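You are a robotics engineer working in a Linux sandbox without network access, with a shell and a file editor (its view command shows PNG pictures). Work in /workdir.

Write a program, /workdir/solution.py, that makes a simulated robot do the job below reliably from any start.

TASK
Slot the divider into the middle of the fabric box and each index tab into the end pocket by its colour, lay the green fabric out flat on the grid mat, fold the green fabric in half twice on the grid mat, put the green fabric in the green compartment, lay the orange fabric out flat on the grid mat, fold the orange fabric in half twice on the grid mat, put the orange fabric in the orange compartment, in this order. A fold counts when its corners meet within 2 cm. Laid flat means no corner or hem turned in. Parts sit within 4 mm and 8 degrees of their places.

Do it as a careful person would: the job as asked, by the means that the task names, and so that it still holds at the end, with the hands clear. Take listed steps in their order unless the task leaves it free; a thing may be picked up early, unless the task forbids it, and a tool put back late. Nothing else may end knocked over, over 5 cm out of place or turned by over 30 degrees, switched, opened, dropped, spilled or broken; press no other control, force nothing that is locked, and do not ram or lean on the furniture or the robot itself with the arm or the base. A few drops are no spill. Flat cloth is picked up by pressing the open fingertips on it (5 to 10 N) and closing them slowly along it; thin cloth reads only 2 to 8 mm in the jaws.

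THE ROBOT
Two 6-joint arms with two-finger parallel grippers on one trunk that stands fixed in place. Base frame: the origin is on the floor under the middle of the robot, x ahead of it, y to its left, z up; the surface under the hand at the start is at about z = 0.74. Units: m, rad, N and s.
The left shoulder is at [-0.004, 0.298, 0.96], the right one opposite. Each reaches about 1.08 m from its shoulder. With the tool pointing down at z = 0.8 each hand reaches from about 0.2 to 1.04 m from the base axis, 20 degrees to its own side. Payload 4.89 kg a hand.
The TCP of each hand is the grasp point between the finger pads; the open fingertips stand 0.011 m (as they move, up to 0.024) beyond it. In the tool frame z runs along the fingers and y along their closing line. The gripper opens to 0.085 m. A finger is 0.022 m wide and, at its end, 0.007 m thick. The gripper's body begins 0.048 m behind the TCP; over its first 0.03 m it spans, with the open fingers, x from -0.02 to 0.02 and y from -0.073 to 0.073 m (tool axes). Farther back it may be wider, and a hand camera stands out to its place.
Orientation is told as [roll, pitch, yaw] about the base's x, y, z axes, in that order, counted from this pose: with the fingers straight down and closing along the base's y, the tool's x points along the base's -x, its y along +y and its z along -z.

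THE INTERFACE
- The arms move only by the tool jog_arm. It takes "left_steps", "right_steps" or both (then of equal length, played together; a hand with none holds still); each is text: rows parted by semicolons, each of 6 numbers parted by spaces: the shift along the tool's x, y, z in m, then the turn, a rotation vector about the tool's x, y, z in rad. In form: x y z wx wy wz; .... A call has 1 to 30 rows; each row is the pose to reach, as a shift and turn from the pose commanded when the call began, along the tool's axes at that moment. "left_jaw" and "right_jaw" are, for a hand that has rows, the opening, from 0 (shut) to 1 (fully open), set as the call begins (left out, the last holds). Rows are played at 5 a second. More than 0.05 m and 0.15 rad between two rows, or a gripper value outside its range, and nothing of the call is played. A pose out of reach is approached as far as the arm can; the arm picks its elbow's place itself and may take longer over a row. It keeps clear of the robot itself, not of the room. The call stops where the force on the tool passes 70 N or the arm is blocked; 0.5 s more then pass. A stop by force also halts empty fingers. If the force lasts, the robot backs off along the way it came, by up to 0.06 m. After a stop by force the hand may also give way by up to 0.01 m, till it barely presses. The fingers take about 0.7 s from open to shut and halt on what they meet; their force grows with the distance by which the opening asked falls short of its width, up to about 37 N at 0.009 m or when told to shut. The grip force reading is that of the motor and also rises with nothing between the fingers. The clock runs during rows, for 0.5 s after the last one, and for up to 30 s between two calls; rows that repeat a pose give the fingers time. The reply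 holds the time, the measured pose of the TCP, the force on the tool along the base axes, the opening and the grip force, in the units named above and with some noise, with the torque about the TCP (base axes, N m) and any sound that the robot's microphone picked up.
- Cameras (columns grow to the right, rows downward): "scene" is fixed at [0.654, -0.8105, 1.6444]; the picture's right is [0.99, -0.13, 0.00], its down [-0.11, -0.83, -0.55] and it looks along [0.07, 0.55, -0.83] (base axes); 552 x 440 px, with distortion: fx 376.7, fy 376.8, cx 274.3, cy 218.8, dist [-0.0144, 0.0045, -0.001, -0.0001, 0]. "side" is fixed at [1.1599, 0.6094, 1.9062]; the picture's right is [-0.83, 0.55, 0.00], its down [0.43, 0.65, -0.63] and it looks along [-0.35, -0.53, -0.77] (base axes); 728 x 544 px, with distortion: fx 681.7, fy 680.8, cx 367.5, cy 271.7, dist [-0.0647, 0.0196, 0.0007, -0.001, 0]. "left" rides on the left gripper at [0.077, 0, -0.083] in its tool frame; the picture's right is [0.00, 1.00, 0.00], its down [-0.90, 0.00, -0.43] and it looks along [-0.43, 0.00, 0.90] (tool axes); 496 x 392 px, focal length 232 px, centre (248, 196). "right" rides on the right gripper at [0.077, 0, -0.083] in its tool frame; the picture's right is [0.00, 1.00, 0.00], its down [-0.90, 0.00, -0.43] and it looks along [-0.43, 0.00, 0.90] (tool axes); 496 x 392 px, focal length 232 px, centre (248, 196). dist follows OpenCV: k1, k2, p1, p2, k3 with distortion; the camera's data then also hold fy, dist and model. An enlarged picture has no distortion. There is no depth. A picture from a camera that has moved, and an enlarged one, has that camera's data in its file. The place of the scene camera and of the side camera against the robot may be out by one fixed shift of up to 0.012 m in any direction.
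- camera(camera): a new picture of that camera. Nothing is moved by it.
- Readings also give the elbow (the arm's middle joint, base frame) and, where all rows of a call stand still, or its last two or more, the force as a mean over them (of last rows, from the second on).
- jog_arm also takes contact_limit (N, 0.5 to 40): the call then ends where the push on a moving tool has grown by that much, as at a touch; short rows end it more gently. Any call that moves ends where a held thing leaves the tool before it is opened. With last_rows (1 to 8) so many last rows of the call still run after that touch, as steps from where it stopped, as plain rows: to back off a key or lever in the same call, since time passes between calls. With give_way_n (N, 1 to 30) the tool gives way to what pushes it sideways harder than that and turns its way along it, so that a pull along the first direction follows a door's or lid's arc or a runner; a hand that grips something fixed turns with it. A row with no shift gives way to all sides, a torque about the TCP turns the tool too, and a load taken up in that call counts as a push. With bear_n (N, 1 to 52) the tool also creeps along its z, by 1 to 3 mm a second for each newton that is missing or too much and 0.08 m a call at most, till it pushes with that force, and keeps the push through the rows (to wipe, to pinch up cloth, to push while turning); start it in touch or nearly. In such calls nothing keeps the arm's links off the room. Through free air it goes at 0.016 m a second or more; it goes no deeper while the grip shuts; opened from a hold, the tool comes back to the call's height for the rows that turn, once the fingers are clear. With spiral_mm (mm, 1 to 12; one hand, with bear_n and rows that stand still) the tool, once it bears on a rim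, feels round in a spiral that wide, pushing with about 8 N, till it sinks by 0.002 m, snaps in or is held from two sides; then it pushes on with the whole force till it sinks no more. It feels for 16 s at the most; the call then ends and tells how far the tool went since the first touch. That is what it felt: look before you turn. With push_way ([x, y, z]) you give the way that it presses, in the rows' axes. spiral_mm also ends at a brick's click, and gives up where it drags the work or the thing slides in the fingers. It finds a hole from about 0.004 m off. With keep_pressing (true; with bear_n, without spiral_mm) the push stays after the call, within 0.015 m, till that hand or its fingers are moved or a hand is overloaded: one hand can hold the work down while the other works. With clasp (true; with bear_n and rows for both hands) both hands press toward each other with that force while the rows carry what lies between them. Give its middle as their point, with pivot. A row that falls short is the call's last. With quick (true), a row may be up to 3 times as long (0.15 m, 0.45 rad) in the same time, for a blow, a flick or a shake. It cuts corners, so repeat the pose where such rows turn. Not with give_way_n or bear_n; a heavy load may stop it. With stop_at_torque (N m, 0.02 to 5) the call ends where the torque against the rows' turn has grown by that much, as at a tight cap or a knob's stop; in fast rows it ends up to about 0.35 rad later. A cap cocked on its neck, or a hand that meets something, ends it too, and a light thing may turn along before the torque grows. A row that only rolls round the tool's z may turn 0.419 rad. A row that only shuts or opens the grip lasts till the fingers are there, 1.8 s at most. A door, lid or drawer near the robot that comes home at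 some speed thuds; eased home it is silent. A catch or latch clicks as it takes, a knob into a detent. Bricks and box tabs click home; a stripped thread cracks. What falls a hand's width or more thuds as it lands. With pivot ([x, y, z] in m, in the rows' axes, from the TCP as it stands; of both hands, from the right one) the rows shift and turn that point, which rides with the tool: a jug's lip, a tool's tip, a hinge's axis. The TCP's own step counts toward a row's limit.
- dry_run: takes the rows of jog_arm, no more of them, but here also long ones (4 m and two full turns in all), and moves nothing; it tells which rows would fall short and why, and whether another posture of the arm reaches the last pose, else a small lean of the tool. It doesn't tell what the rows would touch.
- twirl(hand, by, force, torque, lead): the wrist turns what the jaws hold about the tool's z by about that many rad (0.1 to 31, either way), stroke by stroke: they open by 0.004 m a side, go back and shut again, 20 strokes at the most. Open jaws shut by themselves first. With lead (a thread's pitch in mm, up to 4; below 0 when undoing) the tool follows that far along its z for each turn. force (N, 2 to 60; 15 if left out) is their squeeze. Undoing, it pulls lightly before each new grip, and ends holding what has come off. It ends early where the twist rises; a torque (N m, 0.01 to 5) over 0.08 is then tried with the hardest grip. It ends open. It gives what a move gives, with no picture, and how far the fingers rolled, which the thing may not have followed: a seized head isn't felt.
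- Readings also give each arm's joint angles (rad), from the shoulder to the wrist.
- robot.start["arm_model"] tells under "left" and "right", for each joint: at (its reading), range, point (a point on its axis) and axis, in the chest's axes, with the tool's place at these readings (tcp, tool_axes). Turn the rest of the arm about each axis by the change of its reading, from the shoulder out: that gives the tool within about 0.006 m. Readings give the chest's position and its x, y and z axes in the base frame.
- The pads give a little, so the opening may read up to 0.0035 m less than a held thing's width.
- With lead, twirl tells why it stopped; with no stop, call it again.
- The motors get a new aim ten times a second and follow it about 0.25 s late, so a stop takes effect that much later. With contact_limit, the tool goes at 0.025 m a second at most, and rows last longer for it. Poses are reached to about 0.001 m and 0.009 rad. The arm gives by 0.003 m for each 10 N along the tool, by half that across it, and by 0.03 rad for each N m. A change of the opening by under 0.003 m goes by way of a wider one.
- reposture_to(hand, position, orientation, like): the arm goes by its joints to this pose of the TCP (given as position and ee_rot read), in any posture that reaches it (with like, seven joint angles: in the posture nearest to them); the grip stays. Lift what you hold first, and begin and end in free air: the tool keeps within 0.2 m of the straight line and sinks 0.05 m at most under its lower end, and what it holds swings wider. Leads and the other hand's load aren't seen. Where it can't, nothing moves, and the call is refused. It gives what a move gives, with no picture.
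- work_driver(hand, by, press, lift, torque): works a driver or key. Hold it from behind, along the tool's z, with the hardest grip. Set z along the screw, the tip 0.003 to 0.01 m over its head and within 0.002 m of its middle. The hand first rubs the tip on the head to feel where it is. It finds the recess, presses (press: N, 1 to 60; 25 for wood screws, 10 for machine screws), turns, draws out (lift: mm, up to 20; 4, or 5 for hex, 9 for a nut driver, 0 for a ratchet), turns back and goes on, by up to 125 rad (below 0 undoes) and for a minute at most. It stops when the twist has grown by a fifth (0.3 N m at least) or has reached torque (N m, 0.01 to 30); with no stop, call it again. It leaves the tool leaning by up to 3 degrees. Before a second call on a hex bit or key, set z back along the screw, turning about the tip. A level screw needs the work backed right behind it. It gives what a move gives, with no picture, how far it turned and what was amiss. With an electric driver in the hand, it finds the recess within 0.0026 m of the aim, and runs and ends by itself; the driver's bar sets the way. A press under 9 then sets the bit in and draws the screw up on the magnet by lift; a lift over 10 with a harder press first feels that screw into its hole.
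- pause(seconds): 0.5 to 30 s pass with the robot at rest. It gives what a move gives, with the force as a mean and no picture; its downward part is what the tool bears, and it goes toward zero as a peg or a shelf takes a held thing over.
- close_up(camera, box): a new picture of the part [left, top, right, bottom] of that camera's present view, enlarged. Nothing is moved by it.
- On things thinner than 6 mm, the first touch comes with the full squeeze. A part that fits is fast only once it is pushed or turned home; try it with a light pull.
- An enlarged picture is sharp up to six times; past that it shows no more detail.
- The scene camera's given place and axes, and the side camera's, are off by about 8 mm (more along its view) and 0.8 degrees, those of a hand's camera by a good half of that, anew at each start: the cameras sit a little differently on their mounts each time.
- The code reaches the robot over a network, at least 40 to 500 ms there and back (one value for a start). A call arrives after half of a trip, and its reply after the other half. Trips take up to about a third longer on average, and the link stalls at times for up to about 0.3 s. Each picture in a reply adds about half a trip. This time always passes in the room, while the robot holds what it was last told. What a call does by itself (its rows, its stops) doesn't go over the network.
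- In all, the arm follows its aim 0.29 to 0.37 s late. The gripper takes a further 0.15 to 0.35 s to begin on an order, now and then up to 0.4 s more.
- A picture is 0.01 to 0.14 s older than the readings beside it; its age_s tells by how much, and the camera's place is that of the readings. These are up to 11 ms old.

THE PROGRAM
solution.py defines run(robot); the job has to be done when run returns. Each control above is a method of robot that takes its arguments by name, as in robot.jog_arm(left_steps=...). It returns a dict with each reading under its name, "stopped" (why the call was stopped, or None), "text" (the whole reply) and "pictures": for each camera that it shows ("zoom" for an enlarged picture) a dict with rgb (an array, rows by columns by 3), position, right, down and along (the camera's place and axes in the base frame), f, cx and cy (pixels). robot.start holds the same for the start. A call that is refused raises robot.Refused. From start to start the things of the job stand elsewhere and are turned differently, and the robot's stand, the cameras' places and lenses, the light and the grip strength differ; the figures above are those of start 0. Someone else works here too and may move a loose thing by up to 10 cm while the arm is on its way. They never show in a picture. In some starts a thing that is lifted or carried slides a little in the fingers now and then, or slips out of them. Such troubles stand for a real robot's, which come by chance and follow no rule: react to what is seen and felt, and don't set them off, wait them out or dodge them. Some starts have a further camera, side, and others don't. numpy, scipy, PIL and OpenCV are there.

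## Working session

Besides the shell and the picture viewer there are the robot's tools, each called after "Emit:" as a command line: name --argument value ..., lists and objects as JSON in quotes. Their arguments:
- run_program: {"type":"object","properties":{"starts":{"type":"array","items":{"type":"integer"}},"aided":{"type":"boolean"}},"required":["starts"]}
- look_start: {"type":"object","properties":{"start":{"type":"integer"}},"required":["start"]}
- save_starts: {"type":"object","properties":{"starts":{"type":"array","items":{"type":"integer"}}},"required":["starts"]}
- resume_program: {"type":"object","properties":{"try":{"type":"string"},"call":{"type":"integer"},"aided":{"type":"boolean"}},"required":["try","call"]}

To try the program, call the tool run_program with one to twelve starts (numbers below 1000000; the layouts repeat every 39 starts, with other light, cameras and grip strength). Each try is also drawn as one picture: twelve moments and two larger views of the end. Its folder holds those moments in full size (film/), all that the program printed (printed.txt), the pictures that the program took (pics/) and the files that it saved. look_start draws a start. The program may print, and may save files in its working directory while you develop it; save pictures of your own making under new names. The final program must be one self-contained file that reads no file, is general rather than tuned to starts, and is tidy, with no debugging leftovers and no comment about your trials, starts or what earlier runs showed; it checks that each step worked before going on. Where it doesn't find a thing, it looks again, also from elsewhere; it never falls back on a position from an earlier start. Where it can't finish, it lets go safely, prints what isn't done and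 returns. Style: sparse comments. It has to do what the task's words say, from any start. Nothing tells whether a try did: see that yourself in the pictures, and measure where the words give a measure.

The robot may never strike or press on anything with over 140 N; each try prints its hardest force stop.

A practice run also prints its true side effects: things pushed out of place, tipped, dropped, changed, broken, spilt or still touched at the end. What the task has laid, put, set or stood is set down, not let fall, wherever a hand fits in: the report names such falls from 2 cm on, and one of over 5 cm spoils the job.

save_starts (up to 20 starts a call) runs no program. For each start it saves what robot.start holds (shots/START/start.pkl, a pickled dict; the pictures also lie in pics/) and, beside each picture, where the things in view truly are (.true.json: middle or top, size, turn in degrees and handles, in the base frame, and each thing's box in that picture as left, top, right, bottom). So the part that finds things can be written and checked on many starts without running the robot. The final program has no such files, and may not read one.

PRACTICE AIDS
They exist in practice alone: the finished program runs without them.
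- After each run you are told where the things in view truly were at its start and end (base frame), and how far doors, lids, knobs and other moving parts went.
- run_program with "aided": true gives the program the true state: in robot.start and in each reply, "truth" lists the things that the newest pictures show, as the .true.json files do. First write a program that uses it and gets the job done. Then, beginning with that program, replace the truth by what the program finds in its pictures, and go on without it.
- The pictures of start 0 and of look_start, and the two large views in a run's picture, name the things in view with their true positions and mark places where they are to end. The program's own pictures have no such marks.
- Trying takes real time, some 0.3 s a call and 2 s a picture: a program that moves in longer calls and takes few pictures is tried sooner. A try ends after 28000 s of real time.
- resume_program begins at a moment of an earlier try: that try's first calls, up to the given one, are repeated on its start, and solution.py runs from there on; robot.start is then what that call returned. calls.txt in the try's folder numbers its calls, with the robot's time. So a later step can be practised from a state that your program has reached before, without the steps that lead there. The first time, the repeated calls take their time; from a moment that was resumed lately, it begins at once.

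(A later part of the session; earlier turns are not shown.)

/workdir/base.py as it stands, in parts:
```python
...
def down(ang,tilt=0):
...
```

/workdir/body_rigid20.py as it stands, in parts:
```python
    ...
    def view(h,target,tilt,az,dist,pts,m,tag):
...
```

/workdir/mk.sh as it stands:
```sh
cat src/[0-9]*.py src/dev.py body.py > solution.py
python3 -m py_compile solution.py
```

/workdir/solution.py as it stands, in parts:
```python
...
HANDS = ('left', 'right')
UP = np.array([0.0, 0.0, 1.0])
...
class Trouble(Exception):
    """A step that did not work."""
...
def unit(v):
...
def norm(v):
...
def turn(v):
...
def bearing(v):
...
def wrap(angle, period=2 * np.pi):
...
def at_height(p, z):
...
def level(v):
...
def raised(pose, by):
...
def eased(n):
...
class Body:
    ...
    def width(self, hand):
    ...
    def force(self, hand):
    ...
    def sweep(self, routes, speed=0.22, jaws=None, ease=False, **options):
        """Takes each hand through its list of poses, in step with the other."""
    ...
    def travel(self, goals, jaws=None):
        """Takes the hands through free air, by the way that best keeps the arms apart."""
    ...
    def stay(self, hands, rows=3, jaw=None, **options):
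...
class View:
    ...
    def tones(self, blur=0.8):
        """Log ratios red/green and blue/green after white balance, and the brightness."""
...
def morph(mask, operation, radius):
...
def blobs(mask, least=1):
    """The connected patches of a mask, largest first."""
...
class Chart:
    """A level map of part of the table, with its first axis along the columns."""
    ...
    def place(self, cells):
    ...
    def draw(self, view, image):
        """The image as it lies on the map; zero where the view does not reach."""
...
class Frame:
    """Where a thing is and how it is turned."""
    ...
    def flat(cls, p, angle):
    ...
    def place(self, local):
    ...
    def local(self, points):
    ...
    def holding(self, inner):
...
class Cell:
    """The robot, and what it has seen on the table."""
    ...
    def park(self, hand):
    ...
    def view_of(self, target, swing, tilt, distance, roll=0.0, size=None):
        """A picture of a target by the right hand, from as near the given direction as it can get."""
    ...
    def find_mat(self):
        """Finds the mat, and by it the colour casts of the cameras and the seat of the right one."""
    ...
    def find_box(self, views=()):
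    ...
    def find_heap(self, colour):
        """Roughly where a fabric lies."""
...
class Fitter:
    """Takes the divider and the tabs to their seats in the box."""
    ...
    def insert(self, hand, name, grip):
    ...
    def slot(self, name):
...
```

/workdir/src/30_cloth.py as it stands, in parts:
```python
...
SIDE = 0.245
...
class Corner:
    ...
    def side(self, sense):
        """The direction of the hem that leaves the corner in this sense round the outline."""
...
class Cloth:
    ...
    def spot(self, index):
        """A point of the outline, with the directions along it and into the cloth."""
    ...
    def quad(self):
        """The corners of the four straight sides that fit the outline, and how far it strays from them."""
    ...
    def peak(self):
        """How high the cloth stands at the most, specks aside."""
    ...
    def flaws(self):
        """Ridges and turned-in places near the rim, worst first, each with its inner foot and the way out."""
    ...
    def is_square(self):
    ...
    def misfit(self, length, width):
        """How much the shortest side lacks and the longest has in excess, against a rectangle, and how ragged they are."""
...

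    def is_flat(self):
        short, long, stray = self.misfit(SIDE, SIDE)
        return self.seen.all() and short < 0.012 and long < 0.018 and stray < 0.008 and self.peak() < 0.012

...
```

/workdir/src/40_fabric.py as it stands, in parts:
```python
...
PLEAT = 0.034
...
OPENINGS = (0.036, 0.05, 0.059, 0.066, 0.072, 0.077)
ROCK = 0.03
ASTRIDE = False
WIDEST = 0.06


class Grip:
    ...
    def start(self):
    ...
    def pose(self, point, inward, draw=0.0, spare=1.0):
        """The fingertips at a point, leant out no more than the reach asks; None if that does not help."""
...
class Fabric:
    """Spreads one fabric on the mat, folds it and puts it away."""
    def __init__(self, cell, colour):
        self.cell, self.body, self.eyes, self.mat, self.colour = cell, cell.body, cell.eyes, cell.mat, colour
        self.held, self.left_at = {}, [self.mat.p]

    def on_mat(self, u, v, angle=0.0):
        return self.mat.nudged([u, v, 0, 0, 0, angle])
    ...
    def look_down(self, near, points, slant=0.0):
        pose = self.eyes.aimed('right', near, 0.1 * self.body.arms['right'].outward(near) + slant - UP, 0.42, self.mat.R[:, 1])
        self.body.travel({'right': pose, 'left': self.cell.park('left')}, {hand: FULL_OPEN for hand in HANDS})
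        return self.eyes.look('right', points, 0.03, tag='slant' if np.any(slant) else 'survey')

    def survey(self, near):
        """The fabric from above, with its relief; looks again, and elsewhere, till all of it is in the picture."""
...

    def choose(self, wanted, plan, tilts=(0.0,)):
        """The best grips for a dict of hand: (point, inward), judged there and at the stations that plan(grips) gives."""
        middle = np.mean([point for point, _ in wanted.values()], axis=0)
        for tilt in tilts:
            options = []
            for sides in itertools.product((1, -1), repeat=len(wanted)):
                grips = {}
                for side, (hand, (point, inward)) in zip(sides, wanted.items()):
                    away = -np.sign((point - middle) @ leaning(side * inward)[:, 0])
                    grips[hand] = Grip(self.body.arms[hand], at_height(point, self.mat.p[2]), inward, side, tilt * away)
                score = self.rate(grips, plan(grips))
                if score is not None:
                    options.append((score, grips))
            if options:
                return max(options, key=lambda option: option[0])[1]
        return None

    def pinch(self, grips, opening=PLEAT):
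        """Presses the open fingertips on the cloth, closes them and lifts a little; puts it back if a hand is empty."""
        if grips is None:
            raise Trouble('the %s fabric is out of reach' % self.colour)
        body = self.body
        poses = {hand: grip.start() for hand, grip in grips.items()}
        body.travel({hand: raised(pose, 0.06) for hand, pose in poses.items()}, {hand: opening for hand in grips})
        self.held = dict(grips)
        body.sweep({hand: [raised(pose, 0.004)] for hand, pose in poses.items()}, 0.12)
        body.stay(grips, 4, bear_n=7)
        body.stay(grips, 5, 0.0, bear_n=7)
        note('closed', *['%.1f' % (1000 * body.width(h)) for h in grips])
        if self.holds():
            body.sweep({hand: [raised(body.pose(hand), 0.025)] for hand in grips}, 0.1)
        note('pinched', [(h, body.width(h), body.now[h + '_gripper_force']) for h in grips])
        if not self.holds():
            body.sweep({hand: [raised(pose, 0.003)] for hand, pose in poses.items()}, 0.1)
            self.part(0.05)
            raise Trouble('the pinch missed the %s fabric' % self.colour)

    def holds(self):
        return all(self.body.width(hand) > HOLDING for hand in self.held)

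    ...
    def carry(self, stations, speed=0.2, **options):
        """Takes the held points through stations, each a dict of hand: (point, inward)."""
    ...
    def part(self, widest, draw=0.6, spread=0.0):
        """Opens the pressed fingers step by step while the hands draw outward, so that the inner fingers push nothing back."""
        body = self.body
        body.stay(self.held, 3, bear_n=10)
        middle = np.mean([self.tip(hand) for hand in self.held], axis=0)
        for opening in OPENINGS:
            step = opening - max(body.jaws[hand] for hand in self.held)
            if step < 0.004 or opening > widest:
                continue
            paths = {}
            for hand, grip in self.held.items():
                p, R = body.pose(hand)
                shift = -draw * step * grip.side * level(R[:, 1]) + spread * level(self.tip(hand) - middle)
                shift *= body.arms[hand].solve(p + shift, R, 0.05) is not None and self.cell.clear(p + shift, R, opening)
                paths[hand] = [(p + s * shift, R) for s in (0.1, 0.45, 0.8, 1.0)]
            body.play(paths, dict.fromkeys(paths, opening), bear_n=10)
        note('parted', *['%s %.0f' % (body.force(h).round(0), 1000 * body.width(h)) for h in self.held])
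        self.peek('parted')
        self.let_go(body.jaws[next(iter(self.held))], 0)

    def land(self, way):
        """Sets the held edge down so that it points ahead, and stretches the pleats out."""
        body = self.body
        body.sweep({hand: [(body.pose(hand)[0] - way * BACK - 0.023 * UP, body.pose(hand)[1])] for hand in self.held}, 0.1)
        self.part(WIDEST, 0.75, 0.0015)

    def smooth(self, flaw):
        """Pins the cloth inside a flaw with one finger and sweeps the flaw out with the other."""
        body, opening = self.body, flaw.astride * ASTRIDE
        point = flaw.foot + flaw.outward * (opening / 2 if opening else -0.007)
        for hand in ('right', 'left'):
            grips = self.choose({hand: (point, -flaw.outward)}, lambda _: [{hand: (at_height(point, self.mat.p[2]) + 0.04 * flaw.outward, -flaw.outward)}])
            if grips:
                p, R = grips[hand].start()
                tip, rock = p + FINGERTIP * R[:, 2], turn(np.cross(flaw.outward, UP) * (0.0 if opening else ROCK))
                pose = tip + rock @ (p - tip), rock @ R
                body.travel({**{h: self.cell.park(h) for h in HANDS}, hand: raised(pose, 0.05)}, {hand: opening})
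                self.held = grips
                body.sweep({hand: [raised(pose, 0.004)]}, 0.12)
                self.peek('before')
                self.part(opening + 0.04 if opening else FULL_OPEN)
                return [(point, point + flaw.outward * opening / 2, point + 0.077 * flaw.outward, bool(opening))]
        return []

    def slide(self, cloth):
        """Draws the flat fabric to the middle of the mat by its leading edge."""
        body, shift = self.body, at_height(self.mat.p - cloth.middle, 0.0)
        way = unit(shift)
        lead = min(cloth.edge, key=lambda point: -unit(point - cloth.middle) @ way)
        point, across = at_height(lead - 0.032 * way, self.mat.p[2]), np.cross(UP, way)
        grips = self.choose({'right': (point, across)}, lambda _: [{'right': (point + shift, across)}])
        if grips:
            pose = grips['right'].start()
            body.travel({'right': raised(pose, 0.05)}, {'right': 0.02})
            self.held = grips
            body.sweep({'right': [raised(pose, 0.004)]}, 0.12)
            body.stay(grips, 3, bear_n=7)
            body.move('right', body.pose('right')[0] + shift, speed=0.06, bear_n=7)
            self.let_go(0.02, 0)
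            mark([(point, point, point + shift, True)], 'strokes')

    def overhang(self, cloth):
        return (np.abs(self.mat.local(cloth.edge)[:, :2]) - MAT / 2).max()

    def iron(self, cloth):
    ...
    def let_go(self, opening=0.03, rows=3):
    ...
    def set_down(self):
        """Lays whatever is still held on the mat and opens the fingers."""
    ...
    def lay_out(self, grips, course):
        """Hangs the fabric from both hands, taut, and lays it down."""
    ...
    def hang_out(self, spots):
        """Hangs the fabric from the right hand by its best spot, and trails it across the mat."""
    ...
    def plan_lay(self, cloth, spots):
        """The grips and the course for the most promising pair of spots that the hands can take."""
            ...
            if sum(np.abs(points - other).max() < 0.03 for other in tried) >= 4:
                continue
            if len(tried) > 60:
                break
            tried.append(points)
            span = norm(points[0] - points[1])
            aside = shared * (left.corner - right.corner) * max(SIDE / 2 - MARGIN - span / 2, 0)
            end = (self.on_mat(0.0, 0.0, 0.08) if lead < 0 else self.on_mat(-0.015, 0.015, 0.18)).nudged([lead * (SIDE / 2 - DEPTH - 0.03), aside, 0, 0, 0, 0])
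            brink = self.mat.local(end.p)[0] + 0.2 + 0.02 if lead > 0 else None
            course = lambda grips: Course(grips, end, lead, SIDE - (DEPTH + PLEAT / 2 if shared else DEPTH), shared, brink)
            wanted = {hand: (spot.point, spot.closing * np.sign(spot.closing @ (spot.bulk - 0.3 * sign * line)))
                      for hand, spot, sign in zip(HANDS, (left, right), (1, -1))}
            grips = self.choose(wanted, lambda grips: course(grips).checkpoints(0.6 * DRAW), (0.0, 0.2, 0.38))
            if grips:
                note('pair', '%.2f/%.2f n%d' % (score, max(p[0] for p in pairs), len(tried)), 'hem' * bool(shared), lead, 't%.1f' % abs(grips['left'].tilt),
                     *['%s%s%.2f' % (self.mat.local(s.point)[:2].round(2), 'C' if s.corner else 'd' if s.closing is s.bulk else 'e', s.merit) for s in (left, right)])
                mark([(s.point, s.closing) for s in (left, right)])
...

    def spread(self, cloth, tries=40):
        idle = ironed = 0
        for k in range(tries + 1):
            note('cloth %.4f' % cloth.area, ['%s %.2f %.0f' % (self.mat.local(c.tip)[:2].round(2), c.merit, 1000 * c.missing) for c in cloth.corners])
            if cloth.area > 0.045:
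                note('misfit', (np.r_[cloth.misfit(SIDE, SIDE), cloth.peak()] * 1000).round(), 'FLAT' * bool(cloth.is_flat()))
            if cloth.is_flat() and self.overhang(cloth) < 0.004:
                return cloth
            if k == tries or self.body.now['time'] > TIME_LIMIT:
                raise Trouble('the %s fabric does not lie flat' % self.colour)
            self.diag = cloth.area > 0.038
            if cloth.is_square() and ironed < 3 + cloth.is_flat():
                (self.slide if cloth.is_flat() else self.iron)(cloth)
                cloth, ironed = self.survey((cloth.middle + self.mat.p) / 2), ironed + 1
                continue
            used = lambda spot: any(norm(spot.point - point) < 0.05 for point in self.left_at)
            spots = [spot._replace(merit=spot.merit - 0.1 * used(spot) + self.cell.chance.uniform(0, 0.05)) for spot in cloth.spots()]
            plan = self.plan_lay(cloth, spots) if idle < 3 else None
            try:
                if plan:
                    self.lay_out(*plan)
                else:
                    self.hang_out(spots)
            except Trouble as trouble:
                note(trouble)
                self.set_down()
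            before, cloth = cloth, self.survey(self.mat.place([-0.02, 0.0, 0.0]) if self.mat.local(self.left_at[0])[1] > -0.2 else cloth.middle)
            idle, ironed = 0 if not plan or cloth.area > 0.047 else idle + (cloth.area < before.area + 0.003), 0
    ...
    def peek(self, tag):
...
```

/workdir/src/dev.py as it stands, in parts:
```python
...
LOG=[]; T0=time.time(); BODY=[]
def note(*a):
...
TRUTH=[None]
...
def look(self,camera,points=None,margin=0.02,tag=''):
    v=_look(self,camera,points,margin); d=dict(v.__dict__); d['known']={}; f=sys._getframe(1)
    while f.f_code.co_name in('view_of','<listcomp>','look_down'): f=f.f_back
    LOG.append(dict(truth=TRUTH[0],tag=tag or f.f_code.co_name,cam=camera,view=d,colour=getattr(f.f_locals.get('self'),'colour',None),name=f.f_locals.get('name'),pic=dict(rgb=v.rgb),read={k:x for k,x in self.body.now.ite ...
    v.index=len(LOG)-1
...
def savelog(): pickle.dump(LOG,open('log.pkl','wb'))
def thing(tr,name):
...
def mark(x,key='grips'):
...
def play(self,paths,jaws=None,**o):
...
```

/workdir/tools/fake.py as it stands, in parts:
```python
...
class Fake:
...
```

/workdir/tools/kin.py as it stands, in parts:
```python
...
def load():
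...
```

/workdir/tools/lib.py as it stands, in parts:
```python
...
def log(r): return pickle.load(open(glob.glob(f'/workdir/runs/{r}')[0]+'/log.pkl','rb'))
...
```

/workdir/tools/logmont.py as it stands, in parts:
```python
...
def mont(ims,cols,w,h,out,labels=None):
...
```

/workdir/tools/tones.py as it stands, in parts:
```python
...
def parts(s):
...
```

```bash
cd /workdir/tools && cat lib.py && cat fake.py | head -120 && cat fakerun.py && cat seq2.py
```

```text
import glob,sys,pickle,os
sys.path.insert(0,'/workdir/tools')
from logmont import mont
for f in sorted(glob.glob('/workdir/src/[0-9]*.py')): exec(compile(open(f).read(),f,'exec'))
np.set_printoptions(precision=4,suppress=True,linewidth=200)
def start(s): return pickle.load(open(f'/workdir/shots/{s}/start.pkl','rb'))
def log(r): return pickle.load(open(glob.glob(f'/workdir/runs/{r}')[0]+'/log.pkl','rb'))
def asview(e):
    v=View.__new__(View); v.__dict__.update(e['view']); v.known={}
    if 'tool' in e['view']: v.tool=Frame(*e['view']['tool'])
    return v
def draw_mask(v,m,c=(255,255,0)):
    im=v.rgb.copy() if isinstance(v,View) else v
    cv2.drawContours(im,cv2.findContours(m.astype(np.uint8),cv2.RETR_LIST,cv2.CHAIN_APPROX_NONE)[0],-1,c,1); return im
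MATF=Frame.flat([.725,-.226,.742],np.radians(-9))
def draw_cloth(v,c,crop=True):
    px=v.project(c.chart.points).astype(np.float32); im=cv2.remap(v.rgb,px,None,cv2.INTER_LINEAR)
    for p,h in zip(c.chart.cell(c.edge),c.hem): cv2.circle(im,tuple(int(round(x)) for x in p),0,(255,255,0) if h else (255,0,255),-1)
    for k in c.corners:
        a,b=(tuple(int(x) for x in c.chart.cell(q)) for q in (k.tip,k.tip+0.03*k.inward)); cv2.line(im,a,b,(255,0,0),2)
    for h in c.hems():
        idx=(h.corner.index+h.sense*np.arange(15,int(h.length*1000),6))%len(c.edge)
        for i in idx:
            p,a,n=c.spot(i); cv2.circle(im,tuple(int(x) for x in c.chart.cell(p+n*(0.008 if h.sense>0 else 0.012))),1,(0,255,255) if h.end else (255,255,255),-1)
        a,b=(tuple(int(x) for x in c.chart.cell(q)) for q in (h.corner.tip,h.corner.tip+0.02*h.corner.side(h.sense))); cv2.line(im,a,b,(0,0,255) if h.sense>0 else (0,0,0),2)
    im=im[::-1].copy()
    for k in c.corners:
        x,y=c.chart.cell(k.tip+0.04*k.inward); cv2.putText(im,'%.2f/%d'%(k.merit,k.missing*1000),(int(x)-30,im.shape[0]-int(y)),0,0.45,(255,255,255),2); cv2.putText(im,'%.2f/%d'%(k.merit,k.missing*1000),(int(x)-30,im.shape[0]-int(y)),0,0.45,(0,0,0),1)
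    if crop:
        x,y=c.chart.cell(c.middle); y=im.shape[0]-y; r=190
        im=cv2.getRectSubPix(im,(2*r,2*r),(float(x),float(y)))
    return im
def colour_of(v):
    ch=Chart(MATF.p,(.13,.13),.003); return max(('green','orange'),key=lambda c:ch.draw(v,dyed(v,c)).sum())
"""Kinematics-only stand-in, to catch plain coding errors before a real try."""
from lib import *
class Fake:
    class Refused(Exception): pass
    def __init__(s,n=0):
        s.start=start(n); s.r=dict(s.start); s._n=0; s.b=Body(s); s.mount=Eyes(s.b).mounts; s.scenes=[]; s.k=0; s.minroom=1
    def jog_arm(s,**k):
        s._n+=1; s.r=dict(s.r); n=0; s.b.now=s.r; allp={h:[s.b.pose(h)] for h in HANDS}
        for h in HANDS:
            if h+'_steps' not in k: continue
            rows=np.array([r.split() for r in k[h+'_steps'].split(';')],float); n=len(rows); assert n<=30
            s.b.now=s.r; p,R=s.b.pose(h); last=(p,R); lq=s.b.joints(h)
            for r in rows:
                P,Q=p+R@r[:3],R@turn(r[3:]); m=3 if k.get('quick') else 1
                assert norm(P-last[0])<=.05*m and norm(rotvec(last[1].T@Q))<=.15*m,(h,'step',norm(P-last[0]),norm(rotvec(last[1].T@Q)))
                q=s.b.arms[h].solve(P,Q,spare=0.0)
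                if q is None: print('  UNREACHABLE',s._n,h,P)
                else:
                    if np.abs(q-lq)[:5].max()>.8: print('  JUMP',s._n,h,lq,q)
                    lq=q; pts=s.b.arms[h].forward(q)[2]
                    if pts[3:,2].min()<.87: print('  LOW WRIST',s._n,h,pts[3:].round(2).tolist())
                last=(P,Q); allp[h].append(last)
            s.r[h+'_position']=[round(float(x),5) for x in P]; s.r[h+'_ee_rot']=[round(float(x),5) for x in Rotation.from_matrix(Q@TOOL_DOWN).as_euler('xyz')]; s.r[h+'_joint angles']=list(np.insert(lq,2,0))
            if h+'_jaw' in k:
                if k[h+'_jaw']>0 and s.r[h+'_gripper_width']<.003: s.pending=True
                s.r[h+'_gripper_width']=max(k[h+'_jaw']*.085,.002)
        rm=[s.b.room({h:allp[h][min(i,len(allp[h])-1)] for h in HANDS}) for i in range(0,n+1,2)]; rm=[x for x in rm if x>-1]
        if rm and min(rm)<0.015: print('  ROOM',s._n,round(min(rm),3))
        if getattr(s,'pending',0): s.k+=1; s.pending=False
        s.r['time']+=n/5+.8; return s.r
    def pause(s,seconds): s._n+=1; s.r['time']+=seconds+.5; return s.r
    def camera(s,camera): return s.close_up(camera,None)
    def close_up(s,camera,box):
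        s._n+=1; pic=dict(s.start['pictures'][camera]); s.b.now=s.r
        if camera in HANDS:
            F=Frame(*s.b.pose(camera)).holding(s.mount[camera]); pic.update(position=F.p,right=F.R[:,0],down=F.R[:,1],along=F.R[:,2])
        v=View(pic); px=np.stack(np.meshgrid(np.arange(v.size[0]),np.arange(v.size[1])),-1); M=Frame.flat([.725,-.226,.74],np.radians(-9))
        l=M.local(v.on_plane(px,.74)); im=np.full(pic['rgb'].shape,150,np.uint8)
        im[(np.abs(l[...,0])<.16)&(np.abs(l[...,1])<.175)]=(70,105,150)
        if s.scenes and s._n>6:
            u,w,a,hu,hv,cut=s.scenes[min(s.k+(camera=='left' and s.r['right_gripper_width']<.003),len(s.scenes)-1)]; c=Frame.flat([u,w,0],a).local(l)
            m=(np.abs(c[...,0])<hu)&(np.abs(c[...,1])<hv)&(c[...,0]+c[...,1]>-cut)
            im[m]=(70,120,70) if s.green else (170,95,55); im[m&((c[...,0]+hu)%.018>.009)&((c[...,0]+hu)%.018<.014)&(c[...,0]<hu-.008)]=150
        pic['rgb']=cv2.GaussianBlur(im,(0,0),.6); return dict(pictures={camera:pic})
import sys,os; sys.path.insert(0,'/workdir/tools')
from fake import *
os.makedirs('/tmp/fk',exist_ok=True); os.chdir('/tmp/fk')
for n in map(int,sys.argv[1:]):
    if os.path.exists('notes.txt'): os.remove('notes.txt')
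    G={}; exec(compile(open('/workdir/solution.py').read(),'sol','exec'),G); G['START']=n
    f=Fake(n); f.green="col='green'" in open('/workdir/body.py').read()
    f.scenes=[(-.06,-.26,1,.05,.05,1) if f.green else (.1,-.33,-1.3,.05,.05,1),(-.03,-.02,.78 if n%4<2 else 2.36,.122,.122,0),(.05,.0,.15,.122,.122,1),(0,0,.15,.122,.122,1),(-.02,.0,.1,.061,.122,1),(-.07 if f.green else .06,.02,0,.061,.061,1)]
    G['run'](f); print(os.popen("grep -v -E 'pinched|pull' notes.txt | cut -c1-200").read())
from lib import *
# seq2.py run size out mode starts...   mode: p = pictures, h = with heights, s = with sheets
run,size,out,mode=sys.argv[1],int(sys.argv[2]),sys.argv[3],sys.argv[4]
MT=Frame.flat([.725,-.226,.74],np.radians(-9))
ims=[];L=[]; n=1920//size
for s in sys.argv[5:]:
    lg=log(f'{run}_start{s}'); row=[]; hs=[]
    for k,e in enumerate(lg):
        if e['tag']=='sheet' and 's' in mode: row.append((e['pic']['rgb'],'')); hs.append((np.zeros((9,9,3),np.uint8),''))
        if e['tag']!='survey' or k+2>=len(lg) or lg[k+1]['tag']!='slant': continue
        v=asview(e); col=e.get('colour') or ['green','orange'][int(s)%2]; near=v.on_plane(v.size/2,.742)
        if 'f' in mode and norm(near-MT.p)>.15: continue
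        c=Cloth(v,col,near,free=lambda p:MT.local(p)[...,1]<.19)
        ch=Chart(at_height((c.edge.min(0)+c.edge.max(0))/2,.742),(.165,.175),.001,np.radians(-9))
        im=cv2.remap(v.rgb,v.project(ch.points).astype(np.float32),None,cv2.INTER_LINEAR)
        im=np.clip(im*(170/max(np.percentile(im,85),60)),0,255).astype(np.uint8)
        for p,d in e.get('grips',[]):
            w=np.cross(UP,d)*.011
            for sg in(1,-1): cv2.line(im,*(tuple(int(x) for x in ch.cell(p+sg*d*.02+t*w)) for t in(1,-1)),(255,0,255),3)
        for a,b,d,inw in e.get('strokes',[]):
            P=lambda p:tuple(int(x) for x in ch.cell(p)); cl=(255,0,0) if inw else (255,255,0)
            cv2.arrowedLine(im,P(b),P(d),cl,1); cv2.circle(im,P(a),3,cl,-1)
        row.append((im[::-1],'%s/%d %.0fs %.3f'%(s,k,e['read']['time'],c.area)))
        if 'h' in mode:
            c.add_relief([v,asview(lg[k+1]),asview(lg[k+2])],MT); z=sample(c.height,c.map.cell(ch.points))
            col=cv2.applyColorMap(np.clip((z+.001)/.012*255,0,255).astype(np.uint8),cv2.COLORMAP_TURBO)[...,::-1].copy()
            col[~sample(c.mask,c.chart.cell(ch.points),0)]//=3; hs.append((col[::-1],''))
    for r in (row,hs)[:1+('h' in mode)]:
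        r+=[(np.zeros((9,9,3),np.uint8),'')]*(-len(r)%n); ims+=[x[0] for x in r]; L+=[x[1] for x in r]
mont(ims,n,size,int(size*1.06),out,L)
```

```bash
cd /workdir && python3 - <<'E'
import json,glob
f=sorted(glob.glob('shots/0/pics/*scene*.true.json'))[0]
d=json.load(open(f))
for t in (d if isinstance(d,list) else d.get('things',d)):
    if 'fabric' in t['name'] or 'compart' in t['name']: print(t)
E
ls runs/018_start0 runs/018_start0/film | head -40; df -h /workdir | tail -1; du -sh runs
```

```text
{'name': 'green fabric', 'centre': [0.62, -0.487, 0.755], 'corners': [[0.594, -0.375, 0.74], [0.559, -0.474, 0.761], [0.633, -0.577, 0.743], [0.677, -0.532, 0.755]], 'top_z': 0.785, 'box': [218, 272, 271, 348]}
{'name': 'green compartment', 'top': [0.719, 0.069, 0.746], 'size': [0.162, 0.158], 'yaw': -99.0}
{'name': 'orange fabric', 'centre': [0.807, -0.548, 0.756], 'corners': [[0.801, -0.457, 0.744], [0.727, -0.656, 0.74], [0.771, -0.671, 0.741], [0.865, -0.477, 0.745]], 'top_z': 0.792, 'box': [301, 288, 357, 383]}
{'name': 'orange compartment', 'top': [0.891, 0.042, 0.746], 'size': [0.162, 0.158], 'yaw': -99.0}
{'name': 'fabric box', 'centre': [0.805, 0.055, 0.765], 'size': [0.18, 0.367, 0.05], 'yaw': -99.0, 'tilt': 0, 'foot_top_z': [0.74, 0.79], 'box': [228, 113, 346, 166]}
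runs/018_start0:
calls.txt
film
film.png
log.pkl
notes.txt
pics
printed.txt
solution.py

runs/018_start0/film:
00_0s.png
01_20s.png
02_39s.png
03_58s.png
04_71s.png
05_94s.png
06_110s.png
07_137s.png
08_155s.png
09_184s.png
10_210s.png
11_240s.png
/dev/vda        252G  7.4G   74G  10% /
5.5G	runs
```

```bash
cd /workdir/tools && cat > stowed.py <<'E'
from lib import *
ims=[];L=[]
for d in sorted(glob.glob('/workdir/runs/018_start*'))+sorted(glob.glob('/workdir/runs/019_start*')):
    if not os.path.exists(d+'/log.pkl'): continue
    for e in pickle.load(open(d+'/log.pkl','rb')):
        if e['tag']=='stowed':
            ims.append(e['pic']['rgb']); L.append(d.split('/')[-1])
mont(ims,5,384,304,'/workdir/view/a.png',L)
E
python3 stowed.py
```

```text
(no output)
```

View /workdir/view/a.png

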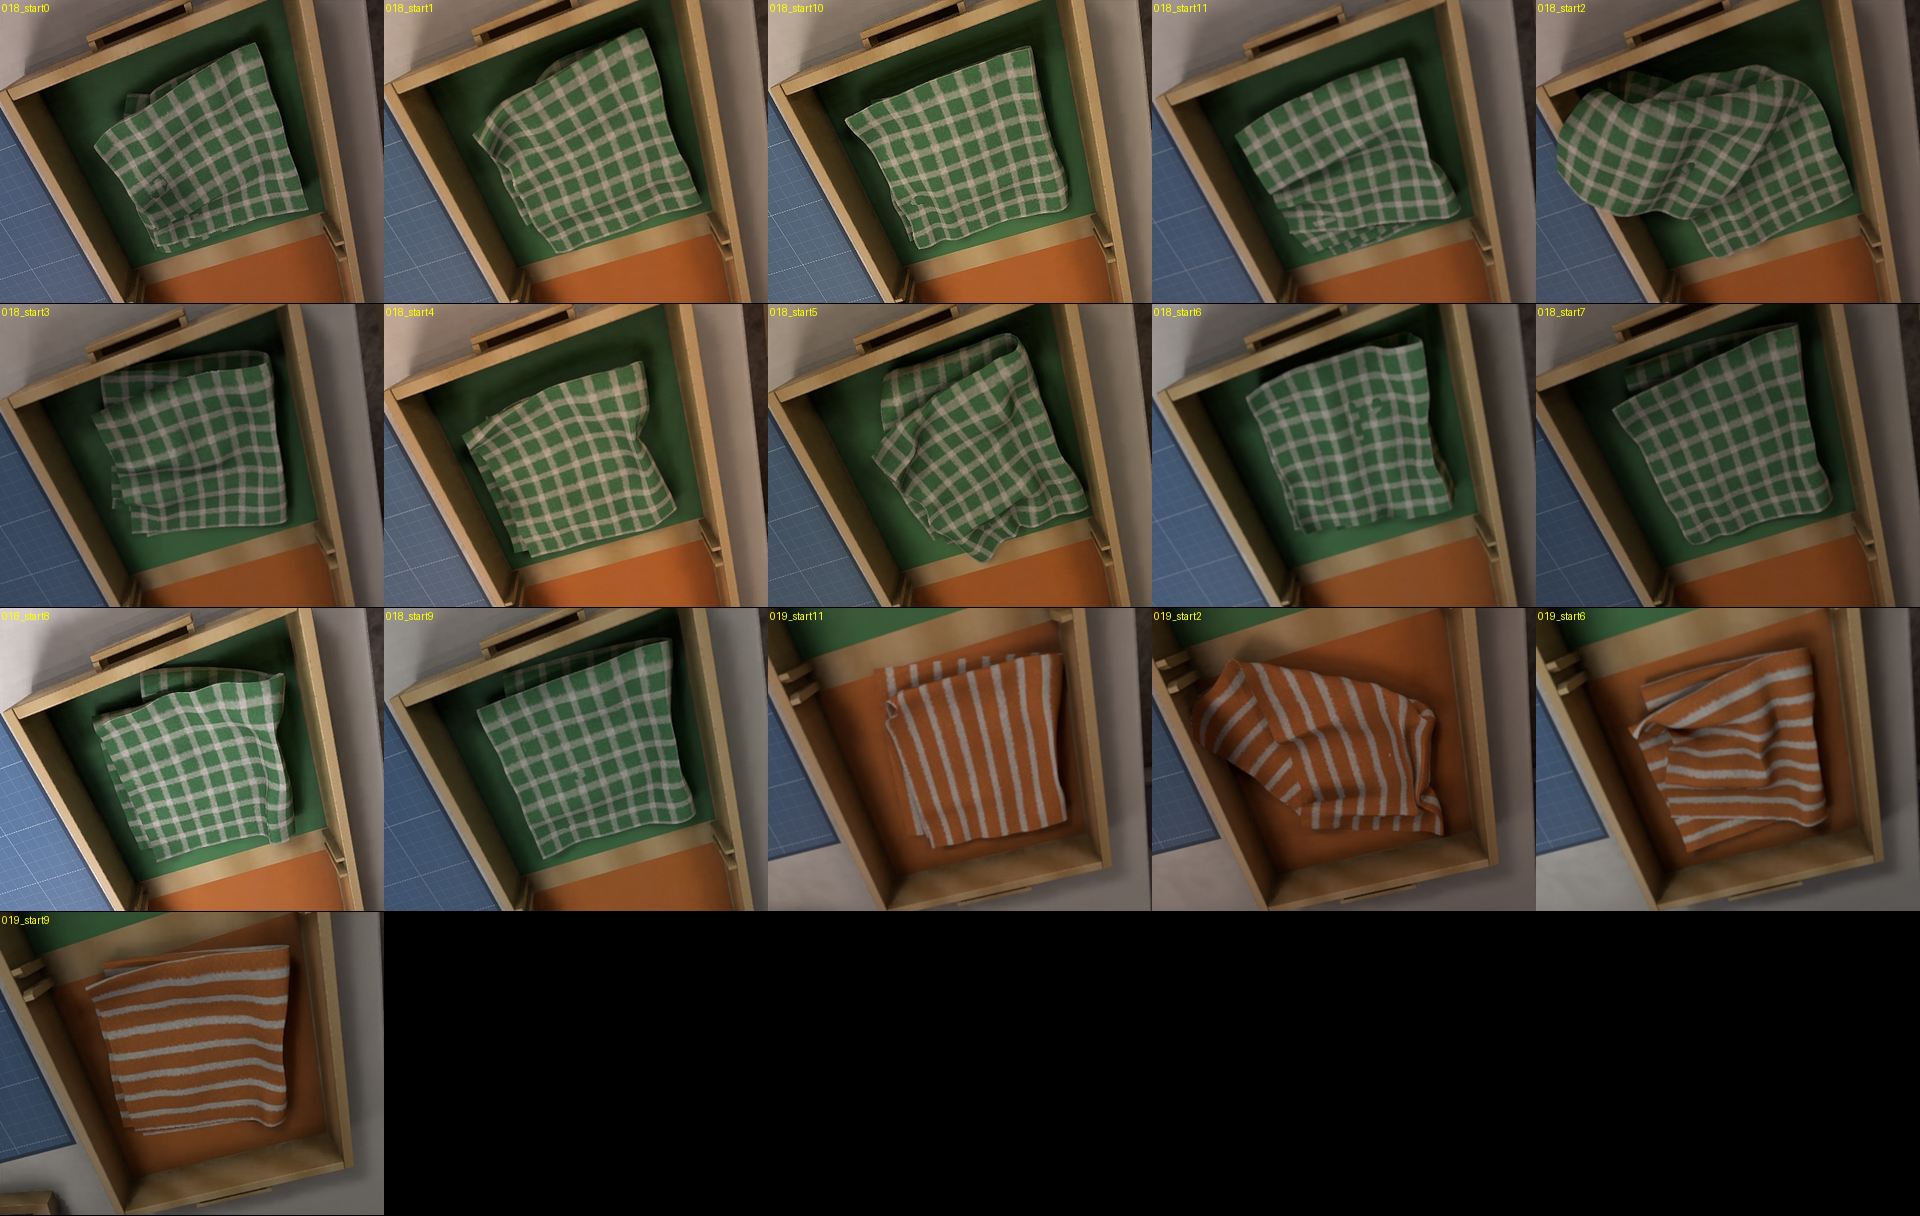

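```bash
cd /workdir && cp src/40_fabric.py old_fabric23.py && python3 - <<'E'
s=open('src/40_fabric.py').read()
def rep(a,b,n=1):
    global s
    assert s.count(a)>=1,a
    s=s.replace(a,b) if n==0 else s.replace(a,b,n)
def cut(a,b,new):
    global s
    i=s.index(a); j=s.index(b,i) if b else len(s)
    s=s[:i]+new+s[j:]
rep("""ROCK = 0.03
ASTRIDE = False
WIDEST = 0.06
""","""ROCK = 0.03
COMPARTMENTS = {'green': (-0.086, 0.0, 0.006), 'orange': (0.086, 0.0, 0.006)}
FOLDED = {1: (SIDE, SIDE / 2), 2: (SIDE / 2, SIDE / 2)}
""")
rep("""        self.held, self.left_at = {}, [self.mat.p]
""","""        self.held, self.left_at = {}, [self.mat.p]
        self.areas, self.ironed, self.turned = [], [], False
""")
rep("""        return self.eyes.look('right', points, 0.03, tag='slant' if np.any(slant) else 'survey')""","""        return self.eyes.look('right', points, 0.03)""")
rep("""    def choose(self, wanted, plan, tilts=(0.0,)):""","""    def choose(self, wanted, plan, tilts=(0.0,), floor=0.0):""")
rep("""at_height(point, self.mat.p[2]), inward, side, tilt * away)""","""at_height(point, self.mat.p[2] + floor), inward, side, tilt * away)""")
cut("    def pinch(self, grips","    def holds(self)",'''    def press(self, grips, opening):
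        """Presses the open fingertips on the cloth."""
        if grips is None:
            raise Trouble('the %s fabric is out of reach' % self.colour)
        poses = {hand: grip.start() for hand, grip in grips.items()}
        self.body.travel({**{hand: self.cell.park(hand) for hand in HANDS}, **{hand: raised(pose, 0.06) for hand, pose in poses.items()}},
                         dict.fromkeys(grips, opening))
        self.held = dict(grips)
        self.body.sweep({hand: [raised(pose, 0.004)] for hand, pose in poses.items()}, 0.12)
        self.body.stay(grips, 4, bear_n=7)

    def pinch(self, grips):
        """Closes the pressed fingers along the cloth and lifts a little; puts it back if a hand is empty."""
        body = self.body
        self.press(grips, PLEAT)
        body.stay(grips, 5, 0.0, bear_n=7)
        note('closed', *['%.1f' % (1000 * body.width(h)) for h in grips])
        poses = {hand: body.pose(hand) for hand in grips}
        if self.holds():
            body.sweep({hand: [raised(pose, 0.025)] for hand, pose in poses.items()}, 0.1)
        if not self.holds():
            body.sweep({hand: [raised(pose, 0.003)] for hand, pose in poses.items()}, 0.1)
            self.part(0.05)
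            raise Trouble('the pinch missed the %s fabric' % self.colour)

''')
rep("""        note('parted', *['%s %.0f' % (body.force(h).round(0), 1000 * body.width(h)) for h in self.held])
        self.peek('parted')
""","")
rep("self.part(WIDEST, 0.75, 0.0015)","self.part(0.073, 0.75, 0.0015)")
rep("flaw.astride * ASTRIDE","flaw.astride")
rep("                self.peek('before')\n","")
cut("    def slide(self, cloth)","    def overhang(self",'''    def shift(self, cloth, swing):
        """Slides the fabric to the middle of the mat under the pressed fingertips, and turns it on the way."""
        middle, closing = cloth.quad()[0].mean(0), turn(-swing / 2 * UP) @ self.mat.R[:, 1]
        shift = at_height(self.mat.place([-0.005, 0, 0]) - middle, 0.0)
        way = lambda _: [{'right': (middle + s * shift, turn(s * swing * UP) @ closing)} for s in (0.5, 1.0)]
        note('shift', (shift @ self.mat.R).round(3), '%.2f' % swing)
        self.press(self.choose({'right': (middle, closing)}, way), 0.06)
        p, R = self.body.pose('right')
        steps = eased(3 + int(max(norm(shift) / 0.008, abs(swing) / 0.08)))
        self.body.play({'right': [(p + s * shift, turn(s * swing * UP) @ R) for s in steps]}, bear_n=7)
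        self.let_go(0.06, 0)

''')
rep("""            brink = self.mat.local(end.p)[0] + 0.2 + 0.02 if lead > 0 else None""","""            brink = self.mat.local(end.p)[0] + self.cell.brink + 0.03 if lead > 0 and self.cell.brink else None""")
cut("    def spread(self, cloth",None,'''    def swing_for(self, cloth):
        """The least turn that squares the fabric with the mat and brings its worst flaw, if any, to the near side."""
        corners = cloth.quad()[0]
        askew = wrap(bearing(corners[1] - corners[0]) - bearing(self.mat.R[:, 0]), np.pi / 2)
        swings = sorted(np.arange(-2, 3) * np.pi / 2 - askew, key=abs)
        for flaw in [] if cloth.is_flat() else cloth.flaws()[:1]:
            swings = [swing for swing in swings if turn(swing * UP) @ level(flaw.foot - corners.mean(0)) @ self.mat.R[:, 0] < -0.3]
        return swings[0]

    def spread(self, cloth):
        """One step toward a fabric that lies flat on the mat."""
        if cloth.is_flat():
            return self.shift(cloth, self.swing_for(cloth))
        if cloth.is_square():
            if len(self.ironed) < 4 and all(cloth.roughness() < max(0.85 * before, 0.004) for before in self.ironed[-1:]):
                self.ironed.append(cloth.roughness())
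                return self.iron(cloth)
            if not self.turned and abs(self.swing_for(cloth)) > 0.3:
                self.ironed, self.turned = [0.0] * 4, True
                return self.shift(cloth, self.swing_for(cloth))
        used = lambda spot: any(norm(spot.point - point) < 0.05 for point in self.left_at)
        spots = [spot._replace(merit=spot.merit - 0.1 * used(spot) + self.cell.chance.uniform(0, 0.05)) for spot in cloth.spots()]
        self.areas, self.ironed, self.turned = self.areas + [cloth.area] if cloth.area < 0.047 else [], [], False
        plan = self.plan_lay(cloth, spots) if (np.diff(self.areas) < 0.003).sum() < 3 else None
        if plan:
            return self.lay_out(*plan)
        self.areas = []
        return self.hang_out(spots)

    def halve(self, cloth, hands, end, lead):
        """Lifts the fabric by its middle line, so that the halves hang together, and lays them down as one."""
        corners = cloth.quad()[0]
        sides = [corners[k + 1] - corners[k] + corners[k - 2] - corners[k - 1] for k in (0, 1)]
        along, across = (side / 2 for side in sorted(sides, key=lambda side: -abs(side @ end.R[:, 0])))
        inward, across = unit(along) * np.sign(along @ end.R[:, 0]), across * np.sign(across @ end.R[:, 1])
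        hang, reach = (norm(along) - PLEAT) / 2, (norm(across) / 2 - 0.014) * (len(hands) - 1)
        lanes = dict(zip(hands, (reach, -reach)))
        points = {hand: corners.mean(0) + v * unit(across) for hand, v in lanes.items()}
        stations = [{hand: (end.place([lead * (hang / 2 - PLEAT / 4 - s), 1.012 * v, z]), end.R[:, 0]) for hand, v in lanes.items()}
                    for s, z in ((1.15 * hang + 0.035, hang + 0.03), (1.15 * hang + 0.01, hang - 0.01), (0.5 * hang, 0.55 * hang), (0.03, 0.042), (0.0, 0.006))]
        grips = self.choose({hand: (point, inward) for hand, point in points.items()}, lambda _: stations[::4], (0.0, 0.2))
        mark([(point, inward) for point in points.values()])
        self.pinch(grips)
        self.carry([{hand: (grip.point + (hang + 0.025) * UP, inward) for hand, grip in grips.items()}], 0.12)
        self.carry(stations[:1], ease=True)
        self.carry(stations[1:], 0.1)
        self.let_go()

    def floor(self):
        """The floor of the fabric's compartment, with its second axis pointing away from the mat."""
        box = self.cell.box
        away = -box.R[:, 1] * np.sign(box.local(self.mat.p)[1])
        return Frame.flat(box.place(COMPARTMENTS[self.colour]), bearing(away) - np.pi / 2)

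    def fold(self, cloth, folds):
        """The first fold takes both hands; the second leaves the packet before its compartment, with the crease toward it."""
        if folds == 0:
            return self.halve(cloth, HANDS, self.on_mat(-0.02, 0.0, 0.1), -1)
        return self.halve(cloth, ['right'], self.on_mat(np.clip(self.mat.local(self.floor().p)[0], -0.07, 0.06), 0.02, np.pi / 2), 1)

    def stow(self, packet):
        """Takes the packet by its last fold and draws it over the wall onto the floor of its compartment."""
        self.cell.find_box([self.eyes.look('right')])
        floor, corners = self.floor(), packet.quad()[0]
        sides = (corners + np.roll(corners, 1, 0)) / 2
        spine = max(sides, key=lambda point: point @ floor.R[:, 1])
        inward = unit(sides.mean(0) - spine)
        stations = [{'left': (floor.place([0, s, z]), -floor.R[:, 1])}
                    for s, z in ((-0.14, 0.085), (-0.11, 0.1), (-0.06, 0.1), (0.0, 0.055), (0.03, 0.022), (0.044, 0.008))]
        mark([(spine + 0.012 * inward, inward)])
        self.pinch(self.choose({'left': (spine + 0.012 * inward, inward)}, lambda _: stations[1:2]))
        self.carry(stations[:3], 0.1)
        self.carry(stations[3:], 0.08)
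        self.let_go(0.022)

    def look_in(self):
        """What lies in the compartment."""
        floor = self.floor()
        return Contents(self.cell.view_of(floor.p, 0.0, 0.12, 0.36, size=0.14), self.colour, floor)

    def fetch_back(self, point):
        """Lifts the fabric out of its compartment by a point and trails it across the mat."""
        floor, station = self.floor(), lambda u, v, z: {'left': (self.mat.place([u, v, z]), -self.mat.R[:, 1])}
        point = floor.place(np.clip(floor.local(point), -0.04, 0.04))
        self.pinch(self.choose({'left': (point, -floor.R[:, 1])}, lambda _: [station(-0.04, 0.08, 0.0)], floor=0.006))
        self.carry([{'left': (point + 0.25 * UP, -floor.R[:, 1])}, station(-0.04, -0.06, 0.26)], ease=True)
        self.carry([station(-0.04, -0.06, 0.16), station(-0.04, 0.04, 0.05), station(-0.04, 0.08, 0.012)], 0.15)
        self.let_go()

    def tried(self, step, *arguments):
        """Whether a step went through; if not, the fabric is set down."""
        try:
            step(*arguments)
            return True
        except Trouble as trouble:
            note('TROUBLE', trouble)
            self.set_down()
            return False

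    def put_away(self):
        """Spreads, folds and stows the fabric; how it is seen to lie decides each next step."""
        near, folds = self.cell.find_heap(self.colour), 0
        for _ in range(80):
            cloth = self.survey(near)
            report(self, cloth, folds)
            folds = folds if folds and cloth.is_folded(*FOLDED[folds]) else 0
            if folds == 2:
                self.tried(self.stow, cloth)
                for _ in range(3):
                    contents = self.look_in()
                    report(self, contents, 3)
                    if contents.is_neat():
                        return
                    if contents.middle is None or self.tried(self.fetch_back, contents.middle):
                        break
                folds *= contents.middle is None
            elif folds or cloth.is_flat() and self.overhang(cloth) < 0.004:
                folds += self.tried(self.fold, cloth, folds)
            else:
                self.tried(self.spread, cloth)
            near = self.mat.place([-0.015, 0.0, 0.0]) if self.mat.local(self.left_at[0])[1] > -0.2 else cloth.middle
        raise Trouble('the %s fabric does not come to lie as it should' % self.colour)
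''')
open('src/40_fabric.py','w').write(s)

s=open('src/30_cloth.py').read()
cut("    def is_flat(self)",None,'''    def roughness(self):
        """By how much the outline and the relief exceed those of a flat square."""
        return np.maximum(np.r_[self.misfit(SIDE, SIDE), self.peak()] - [0.012, 0.018, 0.008, 0.012], 0).sum()

    def is_flat(self):
        return self.seen.all() and self.area > 0.046 and self.roughness() == 0

    def is_folded(self, length, width):
        short, long, stray = self.misfit(length, width)
        return self.seen.all() and short < 0.025 and long < 0.022 and stray < 0.02


class Contents:
    """A fabric in a compartment of its own colour, told from the floor by its pale threads."""

    def __init__(self, view, colour, floor):
        chart = Chart(floor.p + 0.008 * UP, (0.075, 0.075), 0.001, bearing(floor.R[:, 0]))
        red, blue, _ = view.tones()
        threads = chart.draw(view, (np.abs(red) < 0.2) & (np.abs(blue) < 0.15)) > 0.5
        patches = blobs(morph(threads, cv2.MORPH_CLOSE, 10), 1500)
        self.middle = chart.points[patches[0]].mean(0) if patches else None

    def is_neat(self):
        return self.middle is not None
''')
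open('src/30_cloth.py','w').write(s)

s=open('src/dev.py').read()
rep("""    while f.f_code.co_name in('view_of','<listcomp>','look_down'): f=f.f_back
""","""    if f.f_code.co_name=='look_down': tag='slant' if np.any(f.f_locals['slant']) else 'survey'
    while f.f_code.co_name in('view_of','<listcomp>','look_down'): f=f.f_back
""")
s+='''
CAP=[1e9]
class TimeUp(Exception): pass
def gaps(colour,folds):
    t=thing(TRUTH[0],colour+' fabric')
    if not t or 'corners' not in t: return None
    c=np.array(t['corners']); D=np.linalg.norm(c[:,None]-c,axis=2)*1000
    if folds==0: return np.array([D[i,(i+1)%4] for i in range(4)]+[D[0,2],D[1,3],(t['top_z']-.74)*1000]).round()
    if folds==1: return np.array(min([D[0,1],D[2,3]],[D[1,2],D[3,0]],key=sum)).round()
    return np.array([D.max(),D[0,1],D[2,3],D[1,2],D[3,0]]).round()
def report(f,c,folds):
    g=gaps(f.colour,folds)
    if folds==3:
        t=thing(TRUTH[0],f.colour+' fabric'); LOG[-1]['floor']=f.floor().pose
        note('STOWED',f.colour,g,t and ((f.floor().local(t['centre'])*1000).round(),(f.floor().local(t['corners']).mean(0)*1000).round(),t['top_z']),c.middle is not None and (f.floor().local(c.middle)*1000).round())
    elif folds: note('FOLD%d'%folds,f.colour,g,(np.r_[c.misfit(*FOLDED[folds]),c.peak()]*1000).round(),c.is_folded(*FOLDED[folds]))
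    else: note('cloth %.4f'%c.area,*(((np.r_[c.misfit(SIDE,SIDE),c.peak()]*1000).round(),g,'FLAT'*bool(c.is_flat())) if c.area>.045 else ()))
    mark(folds,'folds')
    if folds==0 and not c.is_flat() and f.body.now['time']>CAP[0]: raise TimeUp()
'''
open('src/dev.py','w').write(s)
E
cat > body.py <<'E'
def chain(robot):
    CAP[0]=950
    cell=Cell(robot); cell.find_mat(); f=Fitter(cell)
    for name in ('brown','green','orange'):
        try: f.slot(name)
        except Trouble as t: note('FAILED',name,t)
    note('RIGID DONE')
    for colour in ('green','orange'): Fabric(cell,colour).put_away()
    note('ALL DONE')
    for colour in ('green','orange')*3:
        if cell.body.now['time']>CAP[0]-120: break
        fab=Fabric(cell,colour); fab.tried(fab.fetch_back,fab.look_in().middle); cell.find_heap=lambda c:cell.mat.p
        fab.put_away()
def run(robot):
    try: chain(robot)
    except TimeUp: note('TIME UP')
    except Exception: note(traceback.format_exc())
    savelog()
E
sh mk.sh; python3 -m pyflakes solution.py 2>&1 | head
```

```text
python3.13: No module named pyflakes
```

```bash
cd /workdir/tools && cat > fakerun.py <<'E'
import sys,os; sys.path.insert(0,'/workdir/tools')
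from fake import *
os.makedirs('/tmp/fk',exist_ok=True); os.chdir('/tmp/fk')
for n in map(int,sys.argv[1:]):
    if os.path.exists('notes.txt'): os.remove('notes.txt')
    G={}; exec(compile(open('/workdir/solution.py').read(),'sol','exec'),G); G['START']=n
    f=Fake(n); f.green=n%2==0; f._n=7
    f.scenes=[(-.06,-.26,1,.05,.05,1) if f.green else (.1,-.33,-1.3,.05,.05,1),(-.03,-.02,.78 if n%4<2 else 2.36,.122,.122,0),(0,0,.5+n,.122,.122,.2),(.05,.0,.15,.122,.122,1),(0,0,.15,.122,.122,1),(-.02,.0,.1,.061,.122,1),(-.07 if f.green else .06,.02,0,.061,.061,1)]
    cell=G['Cell'](f); F=G['Frame']; cell.mat=F.flat([.725,-.226,.74],np.radians(-9)); cell.box=F.flat([.805,.055,.74],np.radians(-9)); cell.brink=.19
    for k in G['SEATS']: cell.parts[k]=cell.box.holding(F.flat(G['SEATS'][k],np.pi/2))
    cell.racks={'brown':F.flat([.97,-.267,.746],np.radians(-123))}
    cell.find_box=lambda v=():None
    fab=G['Fabric'](cell,'green' if f.green else 'orange')
    sh=fab.shift
    def shift(c,s):
        sh(c,s); f.k+=f.k==3
    fab.shift=shift
    ir=fab.iron
    def iron(c):
        k=f.k; ir(c); f.k=k
    fab.iron=iron
    cnt=[0]
    class C:
        def __init__(s,v,c,fl): s.middle=fl.p; cnt[0]+=1
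        def is_neat(s): return True
    R=G['Contents']; G['Contents']=lambda *a:(R(*a),C(*a))[1]
    try:
        fab.put_away(); fab.fetch_back(fab.floor().p)
    except Exception:
        import traceback; traceback.print_exc()
    print(os.popen("grep -v -E 'closed|pull' notes.txt | cut -c1-200 | head -50").read())
E
timeout 500 python3 fakerun.py 0 1
```

```text
[17 9 #5] cloth 0.0101
[17 9 #5] hang [-0.05 -0.29] 1.02 True
[39 46 #8] cloth 0.0298
[39 46 #8] pair 2.68/2.68 n1 hem 1.0 t0.0 [-0.04  0.11]C1.00 [ 0.12 -0.01]C0.70
[47 69 #8] taut 0.350 0.152 -0.6
[63 95 #11] cloth 0.0586 [ 3. -1. 27.  2.] None 
[63 95 #11] flaw [-0.03 -0.1 ] 29 0
[73 110 #11] flaw [0.08 0.08] 13 0
[83 126 #11] flaw [ 0.15 -0.05] 10 0
[89 131 #14] cloth 0.0586 [ 3. -1. 27.  2.] None 
[89 131 #14] shift [-0.005  0.     0.   ] -0.49
[100 145 #17] cloth 0.0586 [ 3. -1. 27.  2.] None 
[100 145 #17] pair 3.12/3.12 n1 hem 1.0 t0.0 [0.03 0.13]C1.02 [ 0.12 -0.04]C0.99
[108 168 #17] taut 0.347 0.156 -0.6
[124 193 #20] cloth 0.0591 [ 3. -2.  3.  2.] None FLAT
[124 193 #20] shift [-0.055  0.     0.   ] -0.15
[135 207 #23] cloth 0.0591 [ 3. -3.  1.  2.] None FLAT
[151 232 #26] FOLD1 green None [ 4. -2.  1.  2.] True
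[167 254 #29] FOLD2 green None [ 3. -2.  1.  3.] True
[179 275 #31] STOWED green None None [0. 0. 0.]

[17 10 #5] cloth 0.0097
[17 10 #5] hang [ 0.07 -0.32] 0.99 True
[40 54 #8] cloth 0.0294
[40 54 #8] pair 2.65/2.65 n1 hem -1.0 t0.0 [-0.02  0.11]C0.99 [-0.18 -0.01]C0.70
[48 78 #8] taut 0.339 0.152 0.2
[64 101 #11] cloth 0.0580 [ 4. -2. 27.  3.] None 
[64 101 #11] flaw [ 0.07 -0.08] 29 0
[74 117 #11] flaw [-0.09  0.12] 25 0
[74 117 #11] flaw [ 0.11 -0.01] 24 0
[84 133 #11] flaw [0.11 0.11] 24 0
[100 154 #14] cloth 0.0580 [ 4. -2. 27.  3.] None 
[100 154 #14] shift [-0.005 -0.     0.   ] -1.49
[111 170 #17] cloth 0.0580 [ 4. -2. 27.  3.] None 
[111 170 #17] pair 3.09/3.09 n1 hem 1.0 t0.2 [-0.09  0.1 ]C0.98 [0.11 0.08]C1.00
[119 193 #17] taut 0.330 0.156 0.2
[135 218 #20] cloth 0.0590 [ 3. -3.  2.  2.] None FLAT
[135 218 #20] shift [-0.054  0.     0.   ] -0.15
[146 231 #23] cloth 0.0591 [ 3. -2.  1.  1.] None FLAT
[162 256 #26] FOLD1 orange None [ 3. -2.  1.  2.] True
[178 279 #29] FOLD2 orange None [ 3. -1.  1.  4.] True
[190 300 #31] STOWED orange None None [0. 0. 0.]
```

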